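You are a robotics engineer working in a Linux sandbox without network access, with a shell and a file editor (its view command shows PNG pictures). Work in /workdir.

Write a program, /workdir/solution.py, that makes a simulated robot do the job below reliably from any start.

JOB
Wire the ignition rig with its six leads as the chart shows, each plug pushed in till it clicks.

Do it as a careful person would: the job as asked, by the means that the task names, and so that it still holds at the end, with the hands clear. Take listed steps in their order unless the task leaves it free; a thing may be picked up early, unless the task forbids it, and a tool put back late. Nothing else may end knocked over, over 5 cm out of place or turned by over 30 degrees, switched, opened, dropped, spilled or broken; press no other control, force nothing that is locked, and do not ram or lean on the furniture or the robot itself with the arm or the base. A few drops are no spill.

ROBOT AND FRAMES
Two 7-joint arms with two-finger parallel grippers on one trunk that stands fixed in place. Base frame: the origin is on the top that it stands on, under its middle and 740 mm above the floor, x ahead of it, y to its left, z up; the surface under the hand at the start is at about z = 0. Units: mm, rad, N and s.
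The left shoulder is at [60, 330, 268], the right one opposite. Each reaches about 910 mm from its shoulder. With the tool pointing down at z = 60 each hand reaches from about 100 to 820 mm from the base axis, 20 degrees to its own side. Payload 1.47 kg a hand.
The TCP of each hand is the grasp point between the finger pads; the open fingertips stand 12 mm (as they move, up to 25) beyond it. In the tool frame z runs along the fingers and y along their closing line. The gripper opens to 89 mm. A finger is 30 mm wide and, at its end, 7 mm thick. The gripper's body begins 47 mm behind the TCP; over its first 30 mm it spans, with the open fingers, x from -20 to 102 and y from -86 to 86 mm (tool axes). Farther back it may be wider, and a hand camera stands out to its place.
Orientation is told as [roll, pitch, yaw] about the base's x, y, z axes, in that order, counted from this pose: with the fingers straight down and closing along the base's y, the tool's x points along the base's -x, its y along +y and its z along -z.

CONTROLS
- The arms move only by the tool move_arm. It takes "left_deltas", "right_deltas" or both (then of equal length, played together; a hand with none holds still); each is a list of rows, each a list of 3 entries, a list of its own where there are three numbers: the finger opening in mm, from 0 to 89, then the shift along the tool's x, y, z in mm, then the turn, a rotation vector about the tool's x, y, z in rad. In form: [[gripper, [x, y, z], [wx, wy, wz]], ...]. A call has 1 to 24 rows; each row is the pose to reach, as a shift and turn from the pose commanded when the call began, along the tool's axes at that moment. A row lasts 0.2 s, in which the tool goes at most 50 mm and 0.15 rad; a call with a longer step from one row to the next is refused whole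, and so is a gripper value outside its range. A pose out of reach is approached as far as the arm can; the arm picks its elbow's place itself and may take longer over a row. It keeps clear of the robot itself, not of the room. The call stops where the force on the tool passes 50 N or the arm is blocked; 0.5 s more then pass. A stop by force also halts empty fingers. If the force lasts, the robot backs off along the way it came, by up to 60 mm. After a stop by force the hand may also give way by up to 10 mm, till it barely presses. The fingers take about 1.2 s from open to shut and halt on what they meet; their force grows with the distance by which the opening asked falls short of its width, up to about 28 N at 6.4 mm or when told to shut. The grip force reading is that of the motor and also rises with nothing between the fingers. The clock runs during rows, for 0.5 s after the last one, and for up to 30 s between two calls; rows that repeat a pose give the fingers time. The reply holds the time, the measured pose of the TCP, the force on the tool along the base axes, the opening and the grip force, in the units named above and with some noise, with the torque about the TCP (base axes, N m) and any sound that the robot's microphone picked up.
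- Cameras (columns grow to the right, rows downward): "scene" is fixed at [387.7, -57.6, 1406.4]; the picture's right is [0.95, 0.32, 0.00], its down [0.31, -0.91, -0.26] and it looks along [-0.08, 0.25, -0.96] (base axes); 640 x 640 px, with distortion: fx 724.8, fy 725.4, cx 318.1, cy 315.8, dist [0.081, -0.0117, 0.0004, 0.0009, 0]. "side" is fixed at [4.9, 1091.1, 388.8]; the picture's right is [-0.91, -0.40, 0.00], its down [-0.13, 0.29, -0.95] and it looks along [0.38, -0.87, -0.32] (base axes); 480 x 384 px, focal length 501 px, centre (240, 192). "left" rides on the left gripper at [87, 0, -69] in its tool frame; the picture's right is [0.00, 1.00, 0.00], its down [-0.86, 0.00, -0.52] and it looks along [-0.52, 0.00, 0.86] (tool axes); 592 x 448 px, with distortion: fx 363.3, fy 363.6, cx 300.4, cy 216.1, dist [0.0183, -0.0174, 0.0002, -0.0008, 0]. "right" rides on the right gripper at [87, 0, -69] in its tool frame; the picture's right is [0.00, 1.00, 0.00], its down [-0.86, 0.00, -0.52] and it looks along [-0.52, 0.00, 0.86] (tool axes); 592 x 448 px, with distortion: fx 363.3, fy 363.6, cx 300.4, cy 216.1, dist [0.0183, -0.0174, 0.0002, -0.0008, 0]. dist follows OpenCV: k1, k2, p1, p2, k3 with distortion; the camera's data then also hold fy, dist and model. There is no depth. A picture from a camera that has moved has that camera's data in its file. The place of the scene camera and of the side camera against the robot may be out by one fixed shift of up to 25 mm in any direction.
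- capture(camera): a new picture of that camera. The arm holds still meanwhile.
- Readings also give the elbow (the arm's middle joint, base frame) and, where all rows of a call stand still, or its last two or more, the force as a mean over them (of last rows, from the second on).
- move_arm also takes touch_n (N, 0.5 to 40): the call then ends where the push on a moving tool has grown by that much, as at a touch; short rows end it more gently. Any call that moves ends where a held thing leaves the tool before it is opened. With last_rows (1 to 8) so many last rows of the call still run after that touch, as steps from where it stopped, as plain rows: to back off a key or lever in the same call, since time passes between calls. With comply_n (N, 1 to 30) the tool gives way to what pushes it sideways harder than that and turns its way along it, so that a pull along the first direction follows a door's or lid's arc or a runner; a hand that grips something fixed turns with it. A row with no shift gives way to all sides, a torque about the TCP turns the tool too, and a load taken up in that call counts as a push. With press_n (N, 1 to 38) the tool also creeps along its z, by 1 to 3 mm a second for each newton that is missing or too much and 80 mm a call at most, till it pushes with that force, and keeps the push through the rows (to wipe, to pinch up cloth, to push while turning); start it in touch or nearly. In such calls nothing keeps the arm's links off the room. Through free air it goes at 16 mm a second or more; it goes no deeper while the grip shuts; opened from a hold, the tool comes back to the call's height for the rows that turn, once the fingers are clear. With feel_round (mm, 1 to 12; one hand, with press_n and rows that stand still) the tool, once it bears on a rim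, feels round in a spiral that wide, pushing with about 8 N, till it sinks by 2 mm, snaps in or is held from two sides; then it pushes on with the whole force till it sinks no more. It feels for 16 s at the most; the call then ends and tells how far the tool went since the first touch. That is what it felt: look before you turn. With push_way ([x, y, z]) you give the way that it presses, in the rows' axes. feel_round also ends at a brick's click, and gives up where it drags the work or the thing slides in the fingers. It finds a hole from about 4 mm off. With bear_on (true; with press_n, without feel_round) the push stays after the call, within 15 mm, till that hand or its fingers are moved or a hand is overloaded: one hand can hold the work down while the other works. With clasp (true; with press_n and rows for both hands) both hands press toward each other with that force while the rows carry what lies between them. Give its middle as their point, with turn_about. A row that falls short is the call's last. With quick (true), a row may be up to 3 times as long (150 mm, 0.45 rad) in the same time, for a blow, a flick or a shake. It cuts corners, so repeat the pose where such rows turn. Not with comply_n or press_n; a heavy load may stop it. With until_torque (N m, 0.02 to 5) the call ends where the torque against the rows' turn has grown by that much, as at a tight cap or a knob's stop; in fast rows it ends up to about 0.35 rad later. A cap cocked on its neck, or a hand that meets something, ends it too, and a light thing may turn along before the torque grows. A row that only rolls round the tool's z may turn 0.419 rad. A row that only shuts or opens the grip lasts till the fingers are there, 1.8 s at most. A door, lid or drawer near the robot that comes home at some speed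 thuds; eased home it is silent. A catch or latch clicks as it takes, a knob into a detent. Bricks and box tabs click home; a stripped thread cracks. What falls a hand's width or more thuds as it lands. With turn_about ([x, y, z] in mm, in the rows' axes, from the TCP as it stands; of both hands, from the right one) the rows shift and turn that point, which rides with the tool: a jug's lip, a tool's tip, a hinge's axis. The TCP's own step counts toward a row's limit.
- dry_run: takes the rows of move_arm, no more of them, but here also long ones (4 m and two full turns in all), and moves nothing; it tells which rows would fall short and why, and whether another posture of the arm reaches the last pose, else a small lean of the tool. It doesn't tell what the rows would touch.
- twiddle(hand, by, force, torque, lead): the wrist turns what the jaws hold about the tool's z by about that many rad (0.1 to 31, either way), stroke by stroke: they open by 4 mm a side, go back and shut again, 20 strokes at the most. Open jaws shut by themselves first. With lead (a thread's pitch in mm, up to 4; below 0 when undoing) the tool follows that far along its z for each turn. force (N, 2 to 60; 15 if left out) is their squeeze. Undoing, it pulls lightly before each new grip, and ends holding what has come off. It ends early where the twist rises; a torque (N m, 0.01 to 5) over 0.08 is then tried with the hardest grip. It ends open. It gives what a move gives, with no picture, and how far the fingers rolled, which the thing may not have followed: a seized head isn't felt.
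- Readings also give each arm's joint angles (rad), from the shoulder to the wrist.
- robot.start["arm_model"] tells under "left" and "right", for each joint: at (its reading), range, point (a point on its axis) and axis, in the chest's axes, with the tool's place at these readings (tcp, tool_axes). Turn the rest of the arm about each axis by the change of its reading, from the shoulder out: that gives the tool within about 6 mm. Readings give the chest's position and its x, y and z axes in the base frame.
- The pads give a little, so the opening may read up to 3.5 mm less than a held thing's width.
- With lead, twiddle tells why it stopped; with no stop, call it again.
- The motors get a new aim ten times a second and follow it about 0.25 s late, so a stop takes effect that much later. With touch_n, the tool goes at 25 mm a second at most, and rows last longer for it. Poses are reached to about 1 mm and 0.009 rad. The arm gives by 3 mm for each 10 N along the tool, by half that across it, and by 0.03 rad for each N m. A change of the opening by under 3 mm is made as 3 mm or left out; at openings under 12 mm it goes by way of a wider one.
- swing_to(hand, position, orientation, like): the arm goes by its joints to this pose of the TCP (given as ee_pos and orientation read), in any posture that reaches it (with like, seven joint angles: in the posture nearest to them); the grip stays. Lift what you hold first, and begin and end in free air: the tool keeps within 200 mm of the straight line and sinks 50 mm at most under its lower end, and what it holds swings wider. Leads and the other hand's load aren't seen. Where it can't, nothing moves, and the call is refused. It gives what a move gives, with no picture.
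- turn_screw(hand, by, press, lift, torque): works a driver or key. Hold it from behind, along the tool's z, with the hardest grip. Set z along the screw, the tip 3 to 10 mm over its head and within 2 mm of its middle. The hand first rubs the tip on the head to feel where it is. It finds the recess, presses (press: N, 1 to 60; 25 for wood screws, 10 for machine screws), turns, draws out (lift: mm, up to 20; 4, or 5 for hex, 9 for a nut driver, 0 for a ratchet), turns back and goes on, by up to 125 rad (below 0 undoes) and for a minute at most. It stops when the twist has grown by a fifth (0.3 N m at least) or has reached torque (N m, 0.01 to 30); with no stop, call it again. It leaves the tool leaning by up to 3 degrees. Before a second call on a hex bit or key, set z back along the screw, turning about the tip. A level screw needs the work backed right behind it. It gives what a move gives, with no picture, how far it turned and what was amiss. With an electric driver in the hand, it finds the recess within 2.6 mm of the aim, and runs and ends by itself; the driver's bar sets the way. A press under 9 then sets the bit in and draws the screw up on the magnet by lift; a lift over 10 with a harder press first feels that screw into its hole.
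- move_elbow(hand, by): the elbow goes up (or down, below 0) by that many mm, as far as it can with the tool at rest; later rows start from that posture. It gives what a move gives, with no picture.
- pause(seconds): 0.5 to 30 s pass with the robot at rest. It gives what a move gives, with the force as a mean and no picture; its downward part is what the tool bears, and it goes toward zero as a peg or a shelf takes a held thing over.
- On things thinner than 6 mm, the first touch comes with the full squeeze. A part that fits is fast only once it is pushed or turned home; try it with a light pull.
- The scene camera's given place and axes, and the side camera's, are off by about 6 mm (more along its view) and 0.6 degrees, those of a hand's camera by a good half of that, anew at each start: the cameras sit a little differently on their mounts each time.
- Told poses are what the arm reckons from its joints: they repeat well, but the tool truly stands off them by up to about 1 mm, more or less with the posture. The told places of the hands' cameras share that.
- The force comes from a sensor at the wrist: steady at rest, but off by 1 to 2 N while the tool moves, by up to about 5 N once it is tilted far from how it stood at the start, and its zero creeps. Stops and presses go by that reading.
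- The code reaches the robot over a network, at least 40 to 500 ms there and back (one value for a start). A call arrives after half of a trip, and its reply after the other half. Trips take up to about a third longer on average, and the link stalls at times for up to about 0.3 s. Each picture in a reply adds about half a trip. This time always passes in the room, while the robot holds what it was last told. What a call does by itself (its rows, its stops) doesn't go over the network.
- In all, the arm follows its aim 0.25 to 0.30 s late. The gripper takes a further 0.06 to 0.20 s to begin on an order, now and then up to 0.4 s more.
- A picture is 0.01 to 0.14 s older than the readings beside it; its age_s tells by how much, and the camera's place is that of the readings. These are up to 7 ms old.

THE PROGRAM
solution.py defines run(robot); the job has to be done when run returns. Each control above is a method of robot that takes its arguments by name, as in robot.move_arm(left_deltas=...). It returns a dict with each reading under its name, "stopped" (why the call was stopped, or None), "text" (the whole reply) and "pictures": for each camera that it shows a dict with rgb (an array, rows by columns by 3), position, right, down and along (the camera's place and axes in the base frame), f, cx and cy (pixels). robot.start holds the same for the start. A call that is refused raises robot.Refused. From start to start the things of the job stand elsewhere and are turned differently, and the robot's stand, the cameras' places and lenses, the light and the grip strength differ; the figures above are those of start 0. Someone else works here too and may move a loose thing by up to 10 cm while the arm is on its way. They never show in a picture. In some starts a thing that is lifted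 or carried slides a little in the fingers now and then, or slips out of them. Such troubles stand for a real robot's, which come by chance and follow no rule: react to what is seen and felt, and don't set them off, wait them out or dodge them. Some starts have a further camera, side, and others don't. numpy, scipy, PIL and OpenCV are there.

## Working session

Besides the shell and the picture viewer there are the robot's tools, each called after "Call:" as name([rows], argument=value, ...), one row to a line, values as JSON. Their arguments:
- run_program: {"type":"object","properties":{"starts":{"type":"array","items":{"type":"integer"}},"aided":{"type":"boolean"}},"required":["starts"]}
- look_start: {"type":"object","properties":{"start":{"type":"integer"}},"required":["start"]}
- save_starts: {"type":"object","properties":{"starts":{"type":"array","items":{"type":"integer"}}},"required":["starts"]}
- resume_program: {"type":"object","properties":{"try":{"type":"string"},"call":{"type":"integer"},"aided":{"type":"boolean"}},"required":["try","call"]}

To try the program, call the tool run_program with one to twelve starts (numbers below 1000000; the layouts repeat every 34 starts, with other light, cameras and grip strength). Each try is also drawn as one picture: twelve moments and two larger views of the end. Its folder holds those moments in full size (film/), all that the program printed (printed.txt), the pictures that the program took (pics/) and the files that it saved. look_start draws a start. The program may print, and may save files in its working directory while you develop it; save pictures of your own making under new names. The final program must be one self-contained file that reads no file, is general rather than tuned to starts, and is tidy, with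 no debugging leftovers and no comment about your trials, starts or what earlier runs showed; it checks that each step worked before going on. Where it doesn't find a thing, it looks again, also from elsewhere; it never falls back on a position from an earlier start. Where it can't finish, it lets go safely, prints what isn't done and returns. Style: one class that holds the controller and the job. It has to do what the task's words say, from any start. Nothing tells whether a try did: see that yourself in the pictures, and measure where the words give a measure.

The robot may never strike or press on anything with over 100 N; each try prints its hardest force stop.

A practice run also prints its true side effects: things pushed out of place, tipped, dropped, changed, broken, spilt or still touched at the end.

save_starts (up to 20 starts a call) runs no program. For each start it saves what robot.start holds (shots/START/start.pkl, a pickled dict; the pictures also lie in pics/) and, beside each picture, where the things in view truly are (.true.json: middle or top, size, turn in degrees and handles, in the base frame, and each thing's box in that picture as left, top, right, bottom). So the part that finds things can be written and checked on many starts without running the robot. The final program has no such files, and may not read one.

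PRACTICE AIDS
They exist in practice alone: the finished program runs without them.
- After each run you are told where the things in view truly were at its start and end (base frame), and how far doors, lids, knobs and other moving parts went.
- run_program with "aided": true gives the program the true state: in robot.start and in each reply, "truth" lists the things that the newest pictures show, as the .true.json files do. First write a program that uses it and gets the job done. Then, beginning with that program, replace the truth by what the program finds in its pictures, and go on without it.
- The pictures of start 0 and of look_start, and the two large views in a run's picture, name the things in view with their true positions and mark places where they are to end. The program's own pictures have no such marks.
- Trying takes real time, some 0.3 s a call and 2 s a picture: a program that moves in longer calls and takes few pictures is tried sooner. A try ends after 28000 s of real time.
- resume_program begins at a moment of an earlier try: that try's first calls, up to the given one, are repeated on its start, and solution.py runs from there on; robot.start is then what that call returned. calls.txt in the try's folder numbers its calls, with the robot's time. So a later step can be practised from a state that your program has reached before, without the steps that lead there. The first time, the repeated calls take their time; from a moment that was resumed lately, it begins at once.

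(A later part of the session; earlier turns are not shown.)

Call:
run_program(starts=[69,71,74,76,77,79,84,86,88,94,95,99])

```text
start 69: the program ran to its end; ended at 1842 s after 1023 calls; force stops 0; side effects: none; picture: runs/021_start69/film.png
truly, at the start (base frame, mm): spark lead middle [321.0, 653.0, 2.0]; orange plug middle [322.0, 544.0, 7.0], turned -100.0 degrees; orange plug middle [363.0, 552.0, 7.0], turned -79.0 degrees; spark lead middle [449.0, 629.0, 2.0]; orange plug middle [415.0, 525.0, 7.0], turned -119.0 degrees; orange plug middle [457.0, 520.0, 7.0], turned -98.0 degrees; spark lead middle [336.0, -137.0, 2.0]; orange plug middle [327.0, -28.0, 7.0], turned -121.0 degrees; orange plug middle [369.0, -33.0, 7.0], turned -94.0 degrees; spark lead middle [512.0, -126.0, 2.0]; orange plug middle [513.0, -17.0, 7.0], turned -127.0 degrees; orange plug middle [555.0, -25.0, 7.0], turned -100.0 degrees; red lead middle [132.0, 612.0, 2.0]; red plug middle [156.0, 508.0, 7.0], turned -111.0 degrees; red plug middle [194.0, 525.0, 7.0], turned -69.0 degrees; blue lead middle [189.0, -91.0, 2.0]
truly, at the end (base frame, mm): spark lead middle [317.0, 302.0, 68.0]; orange plug middle [273.0, 264.0, 52.0], turned 174.0 degrees; orange plug middle [349.0, 400.0, 52.0], turned -77.0 degrees; spark lead middle [293.0, 255.0, 66.0]; orange plug middle [273.0, 292.0, 53.0], turned -66.0 degrees; orange plug middle [349.0, 300.0, 52.0], turned -95.0 degrees; spark lead middle [344.0, 254.0, 79.0]; orange plug middle [273.0, 208.0, 53.0], turned -123.0 degrees; orange plug middle [349.0, 200.0, 52.0], turned -148.0 degrees; spark lead middle [272.0, 151.0, 70.0]; orange plug middle [349.0, 100.0, 52.0], turned -145.0 degrees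; orange plug middle [273.0, 236.0, 52.0], turned 129.0 degrees; red lead middle [240.0, 358.0, 53.0]; red plug middle [273.0, 320.0, 54.0], turned -50.0 degrees; red plug middle [282.0, 409.0, 55.0], turned -21.0 degrees; blue lead middle [246.0, 111.0, 60.0]

start 71: the program ran to its end; ended at 1551 s after 904 calls; force stops 0; side effects: none; picture: runs/021_start71/film.png
truly, at the start (base frame, mm): spark lead middle [695.0, 436.0, 2.0]; orange plug middle [619.0, 358.0, 7.0], turned -145.0 degrees; orange plug middle [654.0, 335.0, 7.0], turned -124.0 degrees; spark lead middle [749.0, 331.0, 2.0]; orange plug middle [671.0, 255.0, 7.0], turned -147.0 degrees; orange plug middle [705.0, 231.0, 7.0], turned -126.0 degrees; spark lead middle [108.0, -101.0, 3.0]; orange plug middle [200.0, -43.0, 7.0], turned -169.0 degrees; orange plug middle [215.0, -82.0, 7.0], turned 154.0 degrees; spark lead middle [409.0, -251.0, 2.0]; orange plug middle [407.0, -141.0, 7.0], turned -125.0 degrees; orange plug middle [448.0, -149.0, 7.0], turned -97.0 degrees; red lead middle [614.0, 464.0, 2.0]; red plug middle [536.0, 391.0, 7.0], turned -171.0 degrees; red plug middle [570.0, 367.0, 7.0], turned -129.0 degrees; blue lead middle [98.0, -44.0, 3.0]
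truly, at the end (base frame, mm): spark lead middle [400.0, 171.0, 61.0]; orange plug middle [459.0, 177.0, 52.0], turned -122.0 degrees; orange plug middle [400.0, 225.0, 53.0], turned 88.0 degrees; spark lead middle [473.0, 204.0, 129.0]; orange plug middle [530.0, 248.0, 52.0], turned 104.0 degrees; orange plug middle [380.0, 206.0, 52.0], turned -42.0 degrees; spark lead middle [325.0, 86.0, 65.0]; orange plug middle [340.0, 166.0, 52.0], turned -113.0 degrees; orange plug middle [388.0, 107.0, 52.0], turned 179.0 degrees; spark lead middle [310.0, 124.0, 57.0]; orange plug middle [360.0, 186.0, 52.0], turned 177.0 degrees; orange plug middle [318.0, 36.0, 53.0], turned 111.0 degrees; red lead middle [413.0, 305.0, 71.0]; red plug middle [487.0, 301.0, 55.0], turned 17.0 degrees; red plug middle [419.0, 245.0, 54.0], turned 79.0 degrees; blue lead middle [299.0, 81.0, 66.0]

start 74: the program ran to its end; ended at 1482 s after 834 calls; force stops 0; side effects: none; picture: runs/021_start74/film.png
truly, at the start (base frame, mm): spark lead middle [109.0, 142.0, 2.0]; orange plug middle [183.0, 64.0, 7.0], turned -60.0 degrees; orange plug middle [201.0, 83.0, 7.0], turned 5.0 degrees; spark lead middle [196.0, 194.0, 2.0]; orange plug middle [263.0, 107.0, 7.0], turned -63.0 degrees; orange plug middle [290.0, 139.0, 7.0], turned -42.0 degrees; spark lead middle [666.0, -432.0, 2.0]; orange plug middle [606.0, -340.0, 7.0], turned -93.0 degrees; orange plug middle [645.0, -325.0, 7.0], turned -65.0 degrees; spark lead middle [798.0, -293.0, 2.0]; orange plug middle [712.0, -225.0, 7.0], turned -74.0 degrees; orange plug middle [744.0, -198.0, 7.0], turned -47.0 degrees; red lead middle [101.0, 47.0, 2.0]; red plug middle [124.0, -59.0, 7.0], turned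 -113.0 degrees; red plug middle [161.0, -40.0, 7.0], turned -84.0 degrees; blue lead middle [570.0, -558.0, 2.0]
truly, at the end (base frame, mm): spark lead middle [347.0, -154.0, 64.0]; orange plug middle [388.0, -107.0, 52.0], turned -47.0 degrees; orange plug middle [340.0, -166.0, 52.0], turned -110.0 degrees; spark lead middle [319.0, -105.0, 64.0]; orange plug middle [318.0, -36.0, 52.0], turned 145.0 degrees; orange plug middle [360.0, -186.0, 52.0], turned 122.0 degrees; spark lead middle [395.0, -192.0, 76.0]; orange plug middle [459.0, -177.0, 52.0], turned -59.0 degrees; orange plug middle [400.0, -226.0, 53.0], turned 94.0 degrees; spark lead middle [437.0, -256.0, 60.0]; orange plug middle [380.0, -206.0, 53.0], turned -95.0 degrees; orange plug middle [530.0, -248.0, 52.0], turned -61.0 degrees; red lead middle [289.0, -85.0, 64.0]; red plug middle [319.0, -146.0, 54.0], turned 81.0 degrees; red plug middle [265.0, -78.0, 54.0], turned 111.0 degrees; blue lead middle [487.0, -234.0, 114.0]

start 76: the program ran to its end; ended at 1852 s after 1072 calls; force stops 0; side effects: none; picture: runs/021_start76/film.png
truly, at the start (base frame, mm): spark lead middle [309.0, 656.0, 2.0]; orange plug middle [307.0, 547.0, 7.0], turned -102.0 degrees; orange plug middle [348.0, 554.0, 7.0], turned -81.0 degrees; spark lead middle [496.0, 614.0, 2.0]; orange plug middle [504.0, 505.0, 7.0], turned -97.0 degrees; orange plug middle [544.0, 516.0, 7.0], turned -76.0 degrees; spark lead middle [283.0, -114.0, 2.0]; orange plug middle [291.0, -5.0, 7.0], turned -130.0 degrees; orange plug middle [332.0, -16.0, 7.0], turned -103.0 degrees; spark lead middle [426.0, -147.0, 2.0]; orange plug middle [420.0, -38.0, 7.0], turned -123.0 degrees; orange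 plug middle [461.0, -44.0, 7.0], turned -95.0 degrees; red lead middle [165.0, 641.0, 2.0]; red plug middle [141.0, 537.0, 7.0], turned -137.0 degrees; red plug middle [183.0, 536.0, 7.0], turned -95.0 degrees; blue lead middle [207.0, -160.0, 2.0]
truly, at the end (base frame, mm): spark lead middle [272.0, 359.0, 63.0]; orange plug middle [273.0, 264.0, 52.0], turned -98.0 degrees; orange plug middle [349.0, 400.0, 53.0], turned -95.0 degrees; spark lead middle [278.0, 321.0, 64.0]; orange plug middle [349.0, 300.0, 52.0], turned -74.0 degrees; orange plug middle [273.0, 292.0, 53.0], turned 25.0 degrees; spark lead middle [323.0, 157.0, 73.0]; orange plug middle [273.0, 208.0, 52.0], turned 99.0 degrees; orange plug middle [349.0, 200.0, 52.0], turned -106.0 degrees; spark lead middle [293.0, 157.0, 61.0]; orange plug middle [273.0, 236.0, 52.0], turned -50.0 degrees; orange plug middle [349.0, 100.0, 52.0], turned -79.0 degrees; red lead middle [252.0, 350.0, 71.0]; red plug middle [273.0, 320.0, 55.0], turned 148.0 degrees; red plug middle [282.0, 408.0, 55.0], turned -21.0 degrees; blue lead middle [264.0, 98.0, 78.0]

start 77: the program ran to its end; ended at 1653 s after 854 calls; force stops 0; side effects: none; picture: runs/021_start77/film.png
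truly, at the start (base frame, mm): spark lead middle [605.0, 464.0, 2.0]; orange plug middle [521.0, 395.0, 7.0], turned -151.0 degrees; orange plug middle [554.0, 368.0, 7.0], turned -130.0 degrees; spark lead middle [774.0, 402.0, 2.0]; orange plug middle [694.0, 328.0, 7.0], turned -148.0 degrees; orange plug middle [728.0, 303.0, 7.0], turned -127.0 degrees; spark lead middle [137.0, -174.0, 2.0]; orange plug middle [175.0, -71.0, 7.0], turned -147.0 degrees; orange plug middle [211.0, -93.0, 7.0], turned -119.0 degrees; spark lead middle [311.0, -141.0, 2.0]; orange plug middle [414.0, -103.0, 7.0], turned 164.0 degrees; orange plug middle [421.0, -145.0, 7.0], turned -169.0 degrees; red lead middle [422.0, 483.0, 2.0]; red plug middle [374.0, 388.0, 7.0], turned -151.0 degrees; red plug middle [414.0, 376.0, 7.0], turned -110.0 degrees; blue lead middle [124.0, -64.0, 2.0]
truly, at the end (base frame, mm): spark lead middle [483.0, 196.0, 73.0]; orange plug middle [459.0, 177.0, 52.0], turned -129.0 degrees; orange plug middle [399.0, 225.0, 52.0], turned -143.0 degrees; spark lead middle [450.0, 242.0, 96.0]; orange plug middle [530.0, 248.0, 52.0], turned 155.0 degrees; orange plug middle [380.0, 206.0, 52.0], turned -59.0 degrees; spark lead middle [314.0, 115.0, 56.0]; orange plug middle [360.0, 186.0, 52.0], turned 35.0 degrees; orange plug middle [318.0, 36.0, 52.0], turned 125.0 degrees; spark lead middle [342.0, 129.0, 51.0]; orange plug middle [388.0, 107.0, 52.0], turned -164.0 degrees; orange plug middle [340.0, 166.0, 52.0], turned -40.0 degrees; red lead middle [452.0, 318.0, 66.0]; red plug middle [419.0, 245.0, 55.0], turned 67.0 degrees; red plug middle [488.0, 301.0, 54.0], turned -126.0 degrees; blue lead middle [297.0, 97.0, 56.0]

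start 79: the program ran to its end; ended at 1593 s after 822 calls; force stops 0; side effects: none; picture: runs/021_start79/film.png
truly, at the start (base frame, mm): spark lead middle [138.0, 106.0, 2.0]; orange plug middle [204.0, 19.0, 7.0], turned -64.0 degrees; orange plug middle [232.0, 50.0, 7.0], turned -43.0 degrees; spark lead middle [225.0, 205.0, 2.0]; orange plug middle [279.0, 110.0, 7.0], turned -71.0 degrees; orange plug middle [311.0, 138.0, 7.0], turned -50.0 degrees; spark lead middle [625.0, -451.0, 2.0]; orange plug middle [532.0, -393.0, 7.0], turned -68.0 degrees; orange plug middle [561.0, -363.0, 7.0], turned -41.0 degrees; spark lead middle [793.0, -241.0, 2.0]; orange plug middle [695.0, -191.0, 7.0], turned -63.0 degrees; orange plug middle [721.0, -158.0, 7.0], turned -35.0 degrees; red lead middle [104.0, 21.0, 2.0]; red plug middle [119.0, -85.0, 7.0], turned -116.0 degrees; red plug middle [159.0, -72.0, 7.0], turned -75.0 degrees; blue lead middle [536.0, -548.0, 2.0]
truly, at the end (base frame, mm): spark lead middle [344.0, -88.0, 112.0]; orange plug middle [340.0, -166.0, 52.0], turned 124.0 degrees; orange plug middle [388.0, -107.0, 53.0], turned -49.0 degrees; spark lead middle [352.0, -132.0, 66.0]; orange plug middle [317.0, -36.0, 52.0], turned 140.0 degrees; orange plug middle [360.0, -186.0, 52.0], turned 85.0 degrees; spark lead middle [476.0, -204.0, 57.0]; orange plug middle [400.0, -226.0, 52.0], turned 129.0 degrees; orange plug middle [458.0, -177.0, 52.0], turned -43.0 degrees; spark lead middle [452.0, -261.0, 77.0]; orange plug middle [380.0, -206.0, 52.0], turned 93.0 degrees; orange plug middle [529.0, -248.0, 52.0], turned -76.0 degrees; red lead middle [301.0, -77.0, 87.0]; red plug middle [321.0, -147.0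, 54.0], turned 73.0 degrees; red plug middle [265.0, -78.0, 55.0], turned 104.0 degrees; blue lead middle [461.0, -322.0, 69.0]

start 84: the program ran to its end; ended at 2936 s after 1711 calls; force stops 0; side effects: none; picture: runs/021_start84/film.png
truly, at the start (base frame, mm): spark lead middle [162.0, 112.0, 2.0]; orange plug middle [237.0, 34.0, 7.0], turned -23.0 degrees; orange plug middle [261.0, 67.0, 7.0], turned -13.0 degrees; spark lead middle [204.0, 180.0, 2.0]; orange plug middle [282.0, 104.0, 7.0], turned -55.0 degrees; orange plug middle [305.0, 139.0, 7.0], turned -34.0 degrees; spark lead middle [720.0, -372.0, 4.0]; orange plug middle [610.0, -360.0, 7.0], turned -102.0 degrees; orange plug middle [625.0, -320.0, 7.0], turned -107.0 degrees; spark lead middle [749.0, -372.0, 4.0]; orange plug middle [713.0, -269.0, 7.0], turned -83.0 degrees; orange plug middle [754.0, -263.0, 7.0], turned -83.0 degrees; red lead middle [72.0, 95.0, 2.0]; red plug middle [145.0, 12.0, 7.0], turned -121.0 degrees; red plug middle [160.0, 45.0, 7.0], turned 27.0 degrees; blue lead middle [603.0, -526.0, 2.0]
truly, at the end (base frame, mm): spark lead middle [392.0, -167.0, 63.0]; orange plug middle [388.0, -107.0, 52.0], turned 61.0 degrees; orange plug middle [340.0, -166.0, 52.0], turned -37.0 degrees; spark lead middle [354.0, -131.0, 84.0]; orange plug middle [318.0, -36.0, 52.0], turned 145.0 degrees; orange plug middle [360.0, -186.0, 52.0], turned -23.0 degrees; spark lead middle [446.0, -220.0, 93.0]; orange plug middle [529.0, -248.0, 52.0], turned 84.0 degrees; orange plug middle [380.0, -206.0, 52.0], turned 135.0 degrees; spark lead middle [410.0, -220.0, 73.0]; orange plug middle [459.0, -178.0, 52.0], turned -63.0 degrees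; orange plug middle [400.0, -226.0, 52.0], turned 47.0 degrees; red lead middle [320.0, -153.0, 82.0]; red plug middle [321.0, -148.0, 55.0], turned 96.0 degrees; red plug middle [265.0, -78.0, 55.0], turned 111.0 degrees; blue lead middle [409.0, -272.0, 61.0]
                                                                                                                                                                                                                                                                                                                                                                                                                                                                                                                                                                                                                                                                                                                                                                                                                                                                                                                                                                                                                                                                                                                                                                                                                                                                                                                                                                                                                                                                                                                                                                                                                                                                                                                                                                                                                                                                                                                                                                                                                                                                                                                                                                                                                         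                                                                                                                                                                                                                                                     
Not done: the orange lead from B to 1.
Not done: the orange lead from A to 2.
Not done: the orange lead from C to 4.

start 86: the program ran to its end; ended at 1925 s after 995 calls; force stops 0; side effects: none; picture: runs/021_start86/film.png
truly, at the start (base frame, mm): spark lead middle [321.0, 646.0, 2.0]; orange plug middle [316.0, 538.0, 7.0], turned -104.0 degrees; orange plug middle [358.0, 544.0, 7.0], turned -83.0 degrees; spark lead middle [464.0, 679.0, 2.0]; orange plug middle [401.0, 590.0, 7.0], turned -136.0 degrees; orange plug middle [439.0, 573.0, 7.0], turned -115.0 degrees; spark lead middle [295.0, -161.0, 2.0]; orange plug middle [316.0, -54.0, 7.0], turned -137.0 degrees; orange plug middle [355.0, -70.0, 7.0], turned -110.0 degrees; spark lead middle [512.0, -149.0, 2.0]; orange plug middle [447.0, -61.0, 7.0], turned -89.0 degrees; orange plug middle [485.0, -43.0, 7.0], turned -62.0 degrees; red lead middle [164.0, 565.0, 2.0]; red plug middle [138.0, 461.0, 7.0], turned -138.0 degrees; red plug middle [180.0, 459.0, 7.0], turned -96.0 degrees; blue lead middle [195.0, -83.0, 2.0]
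truly, at the end (base frame, mm): spark lead middle [270.0, 243.0, 80.0]; orange plug middle [273.0, 292.0, 52.0], turned 46.0 degrees; orange plug middle [349.0, 300.0, 53.0], turned -69.0 degrees; spark lead middle [288.0, 344.0, 57.0]; orange plug middle [349.0, 400.0, 52.0], turned -11.0 degrees; orange plug middle [272.0, 264.0, 52.0], turned -12.0 degrees; spark lead middle [289.0, 238.0, 68.0]; orange plug middle [273.0, 208.0, 52.0], turned -121.0 degrees; orange plug middle [349.0, 200.0, 52.0], turned -142.0 degrees; spark lead middle [307.0, 200.0, 72.0]; orange plug middle [349.0, 100.0, 52.0], turned 16.0 degrees; orange plug middle [273.0, 236.0, 52.0], turned 36.0 degrees; red lead middle [248.0, 382.0, 55.0]; red plug middle [272.0, 321.0, 54.0], turned 25.0 degrees; red plug middle [282.0, 408.0, 55.0], turned -73.0 degrees; blue lead middle [331.0, 152.0, 88.0]

start 88: the program ran to its end; ended at 1524 s after 739 calls; force stops 0; side effects: none; picture: runs/021_start88/film.png
truly, at the start (base frame, mm): spark lead middle [141.0, 130.0, 2.0]; orange plug middle [192.0, 34.0, 7.0], turned -73.0 degrees; orange plug middle [225.0, 60.0, 7.0], turned -52.0 degrees; spark lead middle [225.0, 244.0, 2.0]; orange plug middle [270.0, 145.0, 7.0], turned -77.0 degrees; orange plug middle [304.0, 169.0, 7.0], turned -56.0 degrees; spark lead middle [643.0, -429.0, 2.0]; orange plug middle [559.0, -359.0, 7.0], turned -75.0 degrees; orange plug middle [592.0, -333.0, 7.0], turned -48.0 degrees; spark lead middle [776.0, -330.0, 2.0]; orange plug middle [673.0, -293.0, 7.0], turned -55.0 degrees; orange plug middle [694.0, -257.0, 7.0], turned -28.0 degrees; red lead middle [110.0, -38.0, 2.0]; red plug middle [109.0, -145.0, 7.0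], turned -125.0 degrees; red plug middle [150.0, -137.0, 7.0], turned -83.0 degrees; blue lead middle [613.0, -533.0, 2.0]
truly, at the end (base frame, mm): spark lead middle [373.0, -141.0, 153.0]; orange plug middle [388.0, -107.0, 53.0], turned -48.0 degrees; orange plug middle [341.0, -166.0, 52.0], turned -110.0 degrees; spark lead middle [343.0, -95.0, 86.0]; orange plug middle [317.0, -36.0, 52.0], turned 177.0 degrees; orange plug middle [360.0, -186.0, 53.0], turned 57.0 degrees; spark lead middle [409.0, -153.0, 76.0]; orange plug middle [459.0, -178.0, 52.0], turned -101.0 degrees; orange plug middle [400.0, -225.0, 53.0], turned 145.0 degrees; spark lead middle [449.0, -272.0, 72.0]; orange plug middle [380.0, -206.0, 52.0], turned 102.0 degrees; orange plug middle [530.0, -248.0, 52.0], turned -124.0 degrees; red lead middle [338.0, -112.0, 80.0]; red plug middle [320.0, -146.0, 54.0], turned 168.0 degrees; red plug middle [265.0, -78.0, 54.0], turned 132.0 degrees; blue lead middle [483.0, -223.0, 89.0]

start 94: the program ran to its end; ended at 2879 s after 1573 calls; force stops 0; side effects: none; picture: runs/021_start94/film.png
truly, at the start (base frame, mm): spark lead middle [726.0, 423.0, 2.0]; orange plug middle [632.0, 367.0, 7.0], turned -160.0 degrees; orange plug middle [661.0, 335.0, 7.0], turned -139.0 degrees; spark lead middle [769.0, 329.0, 2.0]; orange plug middle [668.0, 290.0, 7.0], turned -170.0 degrees; orange plug middle [690.0, 255.0, 7.0], turned -149.0 degrees; spark lead middle [164.0, -150.0, 3.0]; orange plug middle [195.0, -46.0, 7.0], turned 157.0 degrees; orange plug middle [232.0, -64.0, 7.0], turned 156.0 degrees; spark lead middle [149.0, -186.0, 5.0]; orange plug middle [245.0, -127.0, 7.0], turned -160.0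 degrees; orange plug middle [257.0, -176.0, 7.0], turned -172.0 degrees; red lead middle [577.0, 521.0, 2.0]; red plug middle [488.0, 462.0, 7.0], turned 179.0 degrees; red plug middle [517.0, 432.0, 7.0], turned -139.0 degrees; blue lead middle [71.0, -80.0, 2.0]
truly, at the end (base frame, mm): spark lead middle [421.0, 233.0, 63.0]; orange plug middle [459.0, 178.0, 52.0], turned -137.0 degrees; orange plug middle [400.0, 225.0, 52.0], turned 167.0 degrees; spark lead middle [456.0, 226.0, 120.0]; orange plug middle [530.0, 248.0, 52.0], turned 144.0 degrees; orange plug middle [380.0, 206.0, 52.0], turned -78.0 degrees; spark lead middle [348.0, -3.0, 20.0]; orange plug middle [290.0, 136.0, 17.0], turned -157.0 degrees; orange plug middle [300.0, -149.0, 7.0], turned 125.0 degrees; spark lead middle [301.0, 100.0, 51.0]; orange plug middle [388.0, 107.0, 53.0], turned 158.0 degrees; orange plug middle [282.0, 117.0, 22.0], turned 89.0 degrees; red lead middle [485.0, 239.0, 127.0]; red plug middle [487.0, 300.0, 54.0], turned -125.0 degrees; red plug middle [419.0, 245.0, 54.0], turned -155.0 degrees; blue lead middle [254.0, 88.0, 99.0]
                                                                                                                                                                                                                                                                                                                                                                                                                                                                                                                                                                                                                                                                                                                                                                                                                                                                                                                                                                                                                                                                                                                                                                                                                                                                                   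                                                                                                                                                                                                                                                                                                                                                                                                                                                                                                                                                                                                                                                                                                                                                                                                                                                                                                                                                                                                                                                                                                                                                                                                                                  
Not done: the orange lead from C to 4.
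Not done: the orange lead from D to 3.

start 95: the program ran to its end; ended at 1180 s after 696 calls; force stops 0; side effects: none; picture: runs/021_start95/film.png
truly, at the start (base frame, mm): spark lead middle [138.0, 99.0, 4.0]; orange plug middle [225.0, 33.0, 7.0], turned 62.0 degrees; orange plug middle [244.0, 72.0, 7.0], turned 60.0 degrees; spark lead middle [223.0, 233.0, 2.0]; orange plug middle [274.0, 137.0, 7.0], turned -73.0 degrees; orange plug middle [307.0, 163.0, 7.0], turned -52.0 degrees; spark lead middle [634.0, -454.0, 2.0]; orange plug middle [557.0, -376.0, 7.0], turned -81.0 degrees; orange plug middle [592.0, -353.0, 7.0], turned -54.0 degrees; spark lead middle [748.0, -449.0, 2.0]; orange plug middle [668.0, -375.0, 7.0], turned -79.0 degrees; orange plug middle [702.0, -351.0, 7.0], turned -51.0 degrees; red lead middle [97.0, 50.0, 2.0]; red plug middle [110.0, -56.0, 7.0], turned -123.0 degrees; red plug middle [150.0, -43.0, 7.0], turned -73.0 degrees; blue lead middle [491.0, -470.0, 2.0]
truly, at the end (base frame, mm): spark lead middle [395.0, -168.0, 62.0]; orange plug middle [388.0, -107.0, 52.0], turned -42.0 degrees; orange plug middle [340.0, -166.0, 52.0], turned 120.0 degrees; spark lead middle [372.0, -102.0, 96.0]; orange plug middle [318.0, -36.0, 53.0], turned -179.0 degrees; orange plug middle [360.0, -186.0, 52.0], turned 124.0 degrees; spark lead middle [377.0, -199.0, 78.0]; orange plug middle [459.0, -177.0, 52.0], turned -57.0 degrees; orange plug middle [400.0, -226.0, 52.0], turned 95.0 degrees; spark lead middle [464.0, -186.0, 87.0]; orange plug middle [530.0, -248.0, 52.0], turned 76.0 degrees; orange plug middle [380.0, -206.0, 53.0], turned -29.0 degrees; red lead middle [301.0, -90.0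, 70.0]; red plug middle [320.0, -146.0, 54.0], turned 90.0 degrees; red plug middle [265.0, -78.0, 55.0], turned 111.0 degrees; blue lead middle [444.0, -314.0, 60.0]

start 99: the program ran to its end; ended at 2001 s after 1058 calls; force stops 0; side effects: none; picture: runs/021_start99/film.png
truly, at the start (base frame, mm): spark lead middle [347.0, 628.0, 2.0]; orange plug middle [329.0, 520.0, 7.0], turned -110.0 degrees; orange plug middle [371.0, 521.0, 7.0], turned -89.0 degrees; spark lead middle [413.0, 619.0, 2.0]; orange plug middle [405.0, 510.0, 7.0], turned -104.0 degrees; orange plug middle [447.0, 515.0, 7.0], turned -84.0 degrees; spark lead middle [265.0, -119.0, 2.0]; orange plug middle [294.0, -14.0, 7.0], turned -125.0 degrees; orange plug middle [332.0, -33.0, 7.0], turned -119.0 degrees; spark lead middle [475.0, -70.0, 2.0]; orange plug middle [519.0, 31.0, 7.0], turned -150.0 degrees; orange plug middle [553.0, 6.0, 7.0], turned -122.0 degrees; red lead middle [211.0, 615.0, 2.0]; red plug middle [189.0, 511.0, 7.0], turned -136.0 degrees; red plug middle [231.0, 510.0, 7.0], turned -94.0 degrees; blue lead middle [195.0, -132.0, 3.0]
truly, at the end (base frame, mm): spark lead middle [324.0, 337.0, 56.0]; orange plug middle [273.0, 292.0, 52.0], turned 30.0 degrees; orange plug middle [349.0, 300.0, 52.0], turned -89.0 degrees; spark lead middle [293.0, 337.0, 73.0]; orange plug middle [349.0, 400.0, 52.0], turned 47.0 degrees; orange plug middle [273.0, 264.0, 52.0], turned -9.0 degrees; spark lead middle [280.0, 157.0, 65.0]; orange plug middle [273.0, 236.0, 52.0], turned -135.0 degrees; orange plug middle [349.0, 100.0, 53.0], turned -98.0 degrees; spark lead middle [285.0, 222.0, 66.0]; orange plug middle [349.0, 200.0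, 52.0], turned -111.0 degrees; orange plug middle [273.0, 208.0, 52.0], turned 1.0 degrees; red lead middle [301.0, 329.0, 66.0]; red plug middle [272.0, 321.0, 55.0], turned 50.0 degrees; red plug middle [282.0, 408.0, 54.0], turned 59.0 degrees; blue lead middle [249.0, 99.0, 66.0]
```

```bash
cd /workdir; ls; ls runs | tail -30; wc -l src/*.py
```

```text
ba0.py
base.py
build.py
camu.py
dev.py
e1.py
e18.py
e18b.py
e2.py
e20.py
e3.py
e4.py
ed.py
exp.py
exp_base.py
exp_resume.py
kin.py
lat.pkl
lint.py
mont.py
pics
rigs.pkl
runs
shot.py
shots
show.py
solution.py
src
src_009
src_010
src_012
src_017
src_018
src_020
src_run_resume.py
start0
t_ba.py
t_ba2.py
t_c.py
t_call.py
t_ch.py
t_ch2.py
t_ch3.py
t_col.py
t_cord.py
t_dim.py
t_emp.py
t_ev.py
t_f.py
t_fake.py
t_fit.py
t_h.py
t_hand.py
t_i.py
t_ik.py
t_ins.py
t_ins2.py
t_ins3.py
t_jam.py
t_lat.py
t_lat2.py
t_lat3.py
t_loops.py
t_mast.py
t_mem.py
t_np.py
t_own.py
t_park.py
t_peak.py
t_plan.py
t_plug.py
t_press.py
t_rig.py
t_rise.py
t_seat.py
t_seq.py
t_short.py
t_snap.py
t_sp.py
t_spring.py
t_top.py
t_tr.py
t_trap.py
t_traps.py
t_tw.py
t_w.py
t_why.py
v
017_start60
017_start61
017_start62
017_start63
017_start64
017_start66
019_start100
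019_start68
019_start70
019_start73
019_start80
019_start81
019_start82
019_start85
019_start91
019_start92
019_start93
019_start96
021_start69
021_start71
021_start74
021_start76
021_start77
021_start79
021_start84
021_start86
021_start88
021_start94
021_start95
021_start99
    85 src/p0_head.py
   118 src/p1_core.py
   116 src/p2a_rig.py
    91 src/p2b_chart.py
   242 src/p3_plugs.py
    67 src/p4_cords.py
   288 src/p5_arms.py
   165 src/p6_look.py
   301 src/p7_plan.py
   394 src/p8_hand.py
   131 src/p9_job.py
     4 src/run.py
  2002 total
```

Call:
save_starts(starts=[84,94,69,71,74,76,77,79,86,88,95,99])

```text
shots/84: start.pkl, pics/000_scene.true.json, pics/000_right.true.json, pics/000_left.true.json, pics/000_side.true.json
shots/94: start.pkl, pics/000_scene.true.json, pics/000_right.true.json, pics/000_left.true.json, pics/000_side.true.json
shots/69: start.pkl, pics/000_scene.true.json, pics/000_right.true.json, pics/000_left.true.json, pics/000_side.true.json
shots/71: start.pkl, pics/000_scene.true.json, pics/000_right.true.json, pics/000_left.true.json, pics/000_side.true.json
shots/74: start.pkl, pics/000_scene.true.json, pics/000_right.true.json, pics/000_left.true.json, pics/000_side.true.json
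shots/76: start.pkl, pics/000_scene.true.json, pics/000_right.true.json, pics/000_left.true.json, pics/000_side.true.json
shots/77: start.pkl, pics/000_scene.true.json, pics/000_right.true.json, pics/000_left.true.json, pics/000_side.true.json
shots/79: start.pkl, pics/000_scene.true.json, pics/000_right.true.json, pics/000_left.true.json, pics/000_side.true.json
shots/86: start.pkl, pics/000_scene.true.json, pics/000_right.true.json, pics/000_left.true.json, pics/000_side.true.json
shots/88: start.pkl, pics/000_scene.true.json, pics/000_right.true.json, pics/000_left.true.json, pics/000_side.true.json
shots/95: start.pkl, pics/000_scene.true.json, pics/000_right.true.json, pics/000_left.true.json, pics/000_side.true.json
shots/99: start.pkl, pics/000_scene.true.json, pics/000_right.true.json, pics/000_left.true.json, pics/000_side.true.json
```

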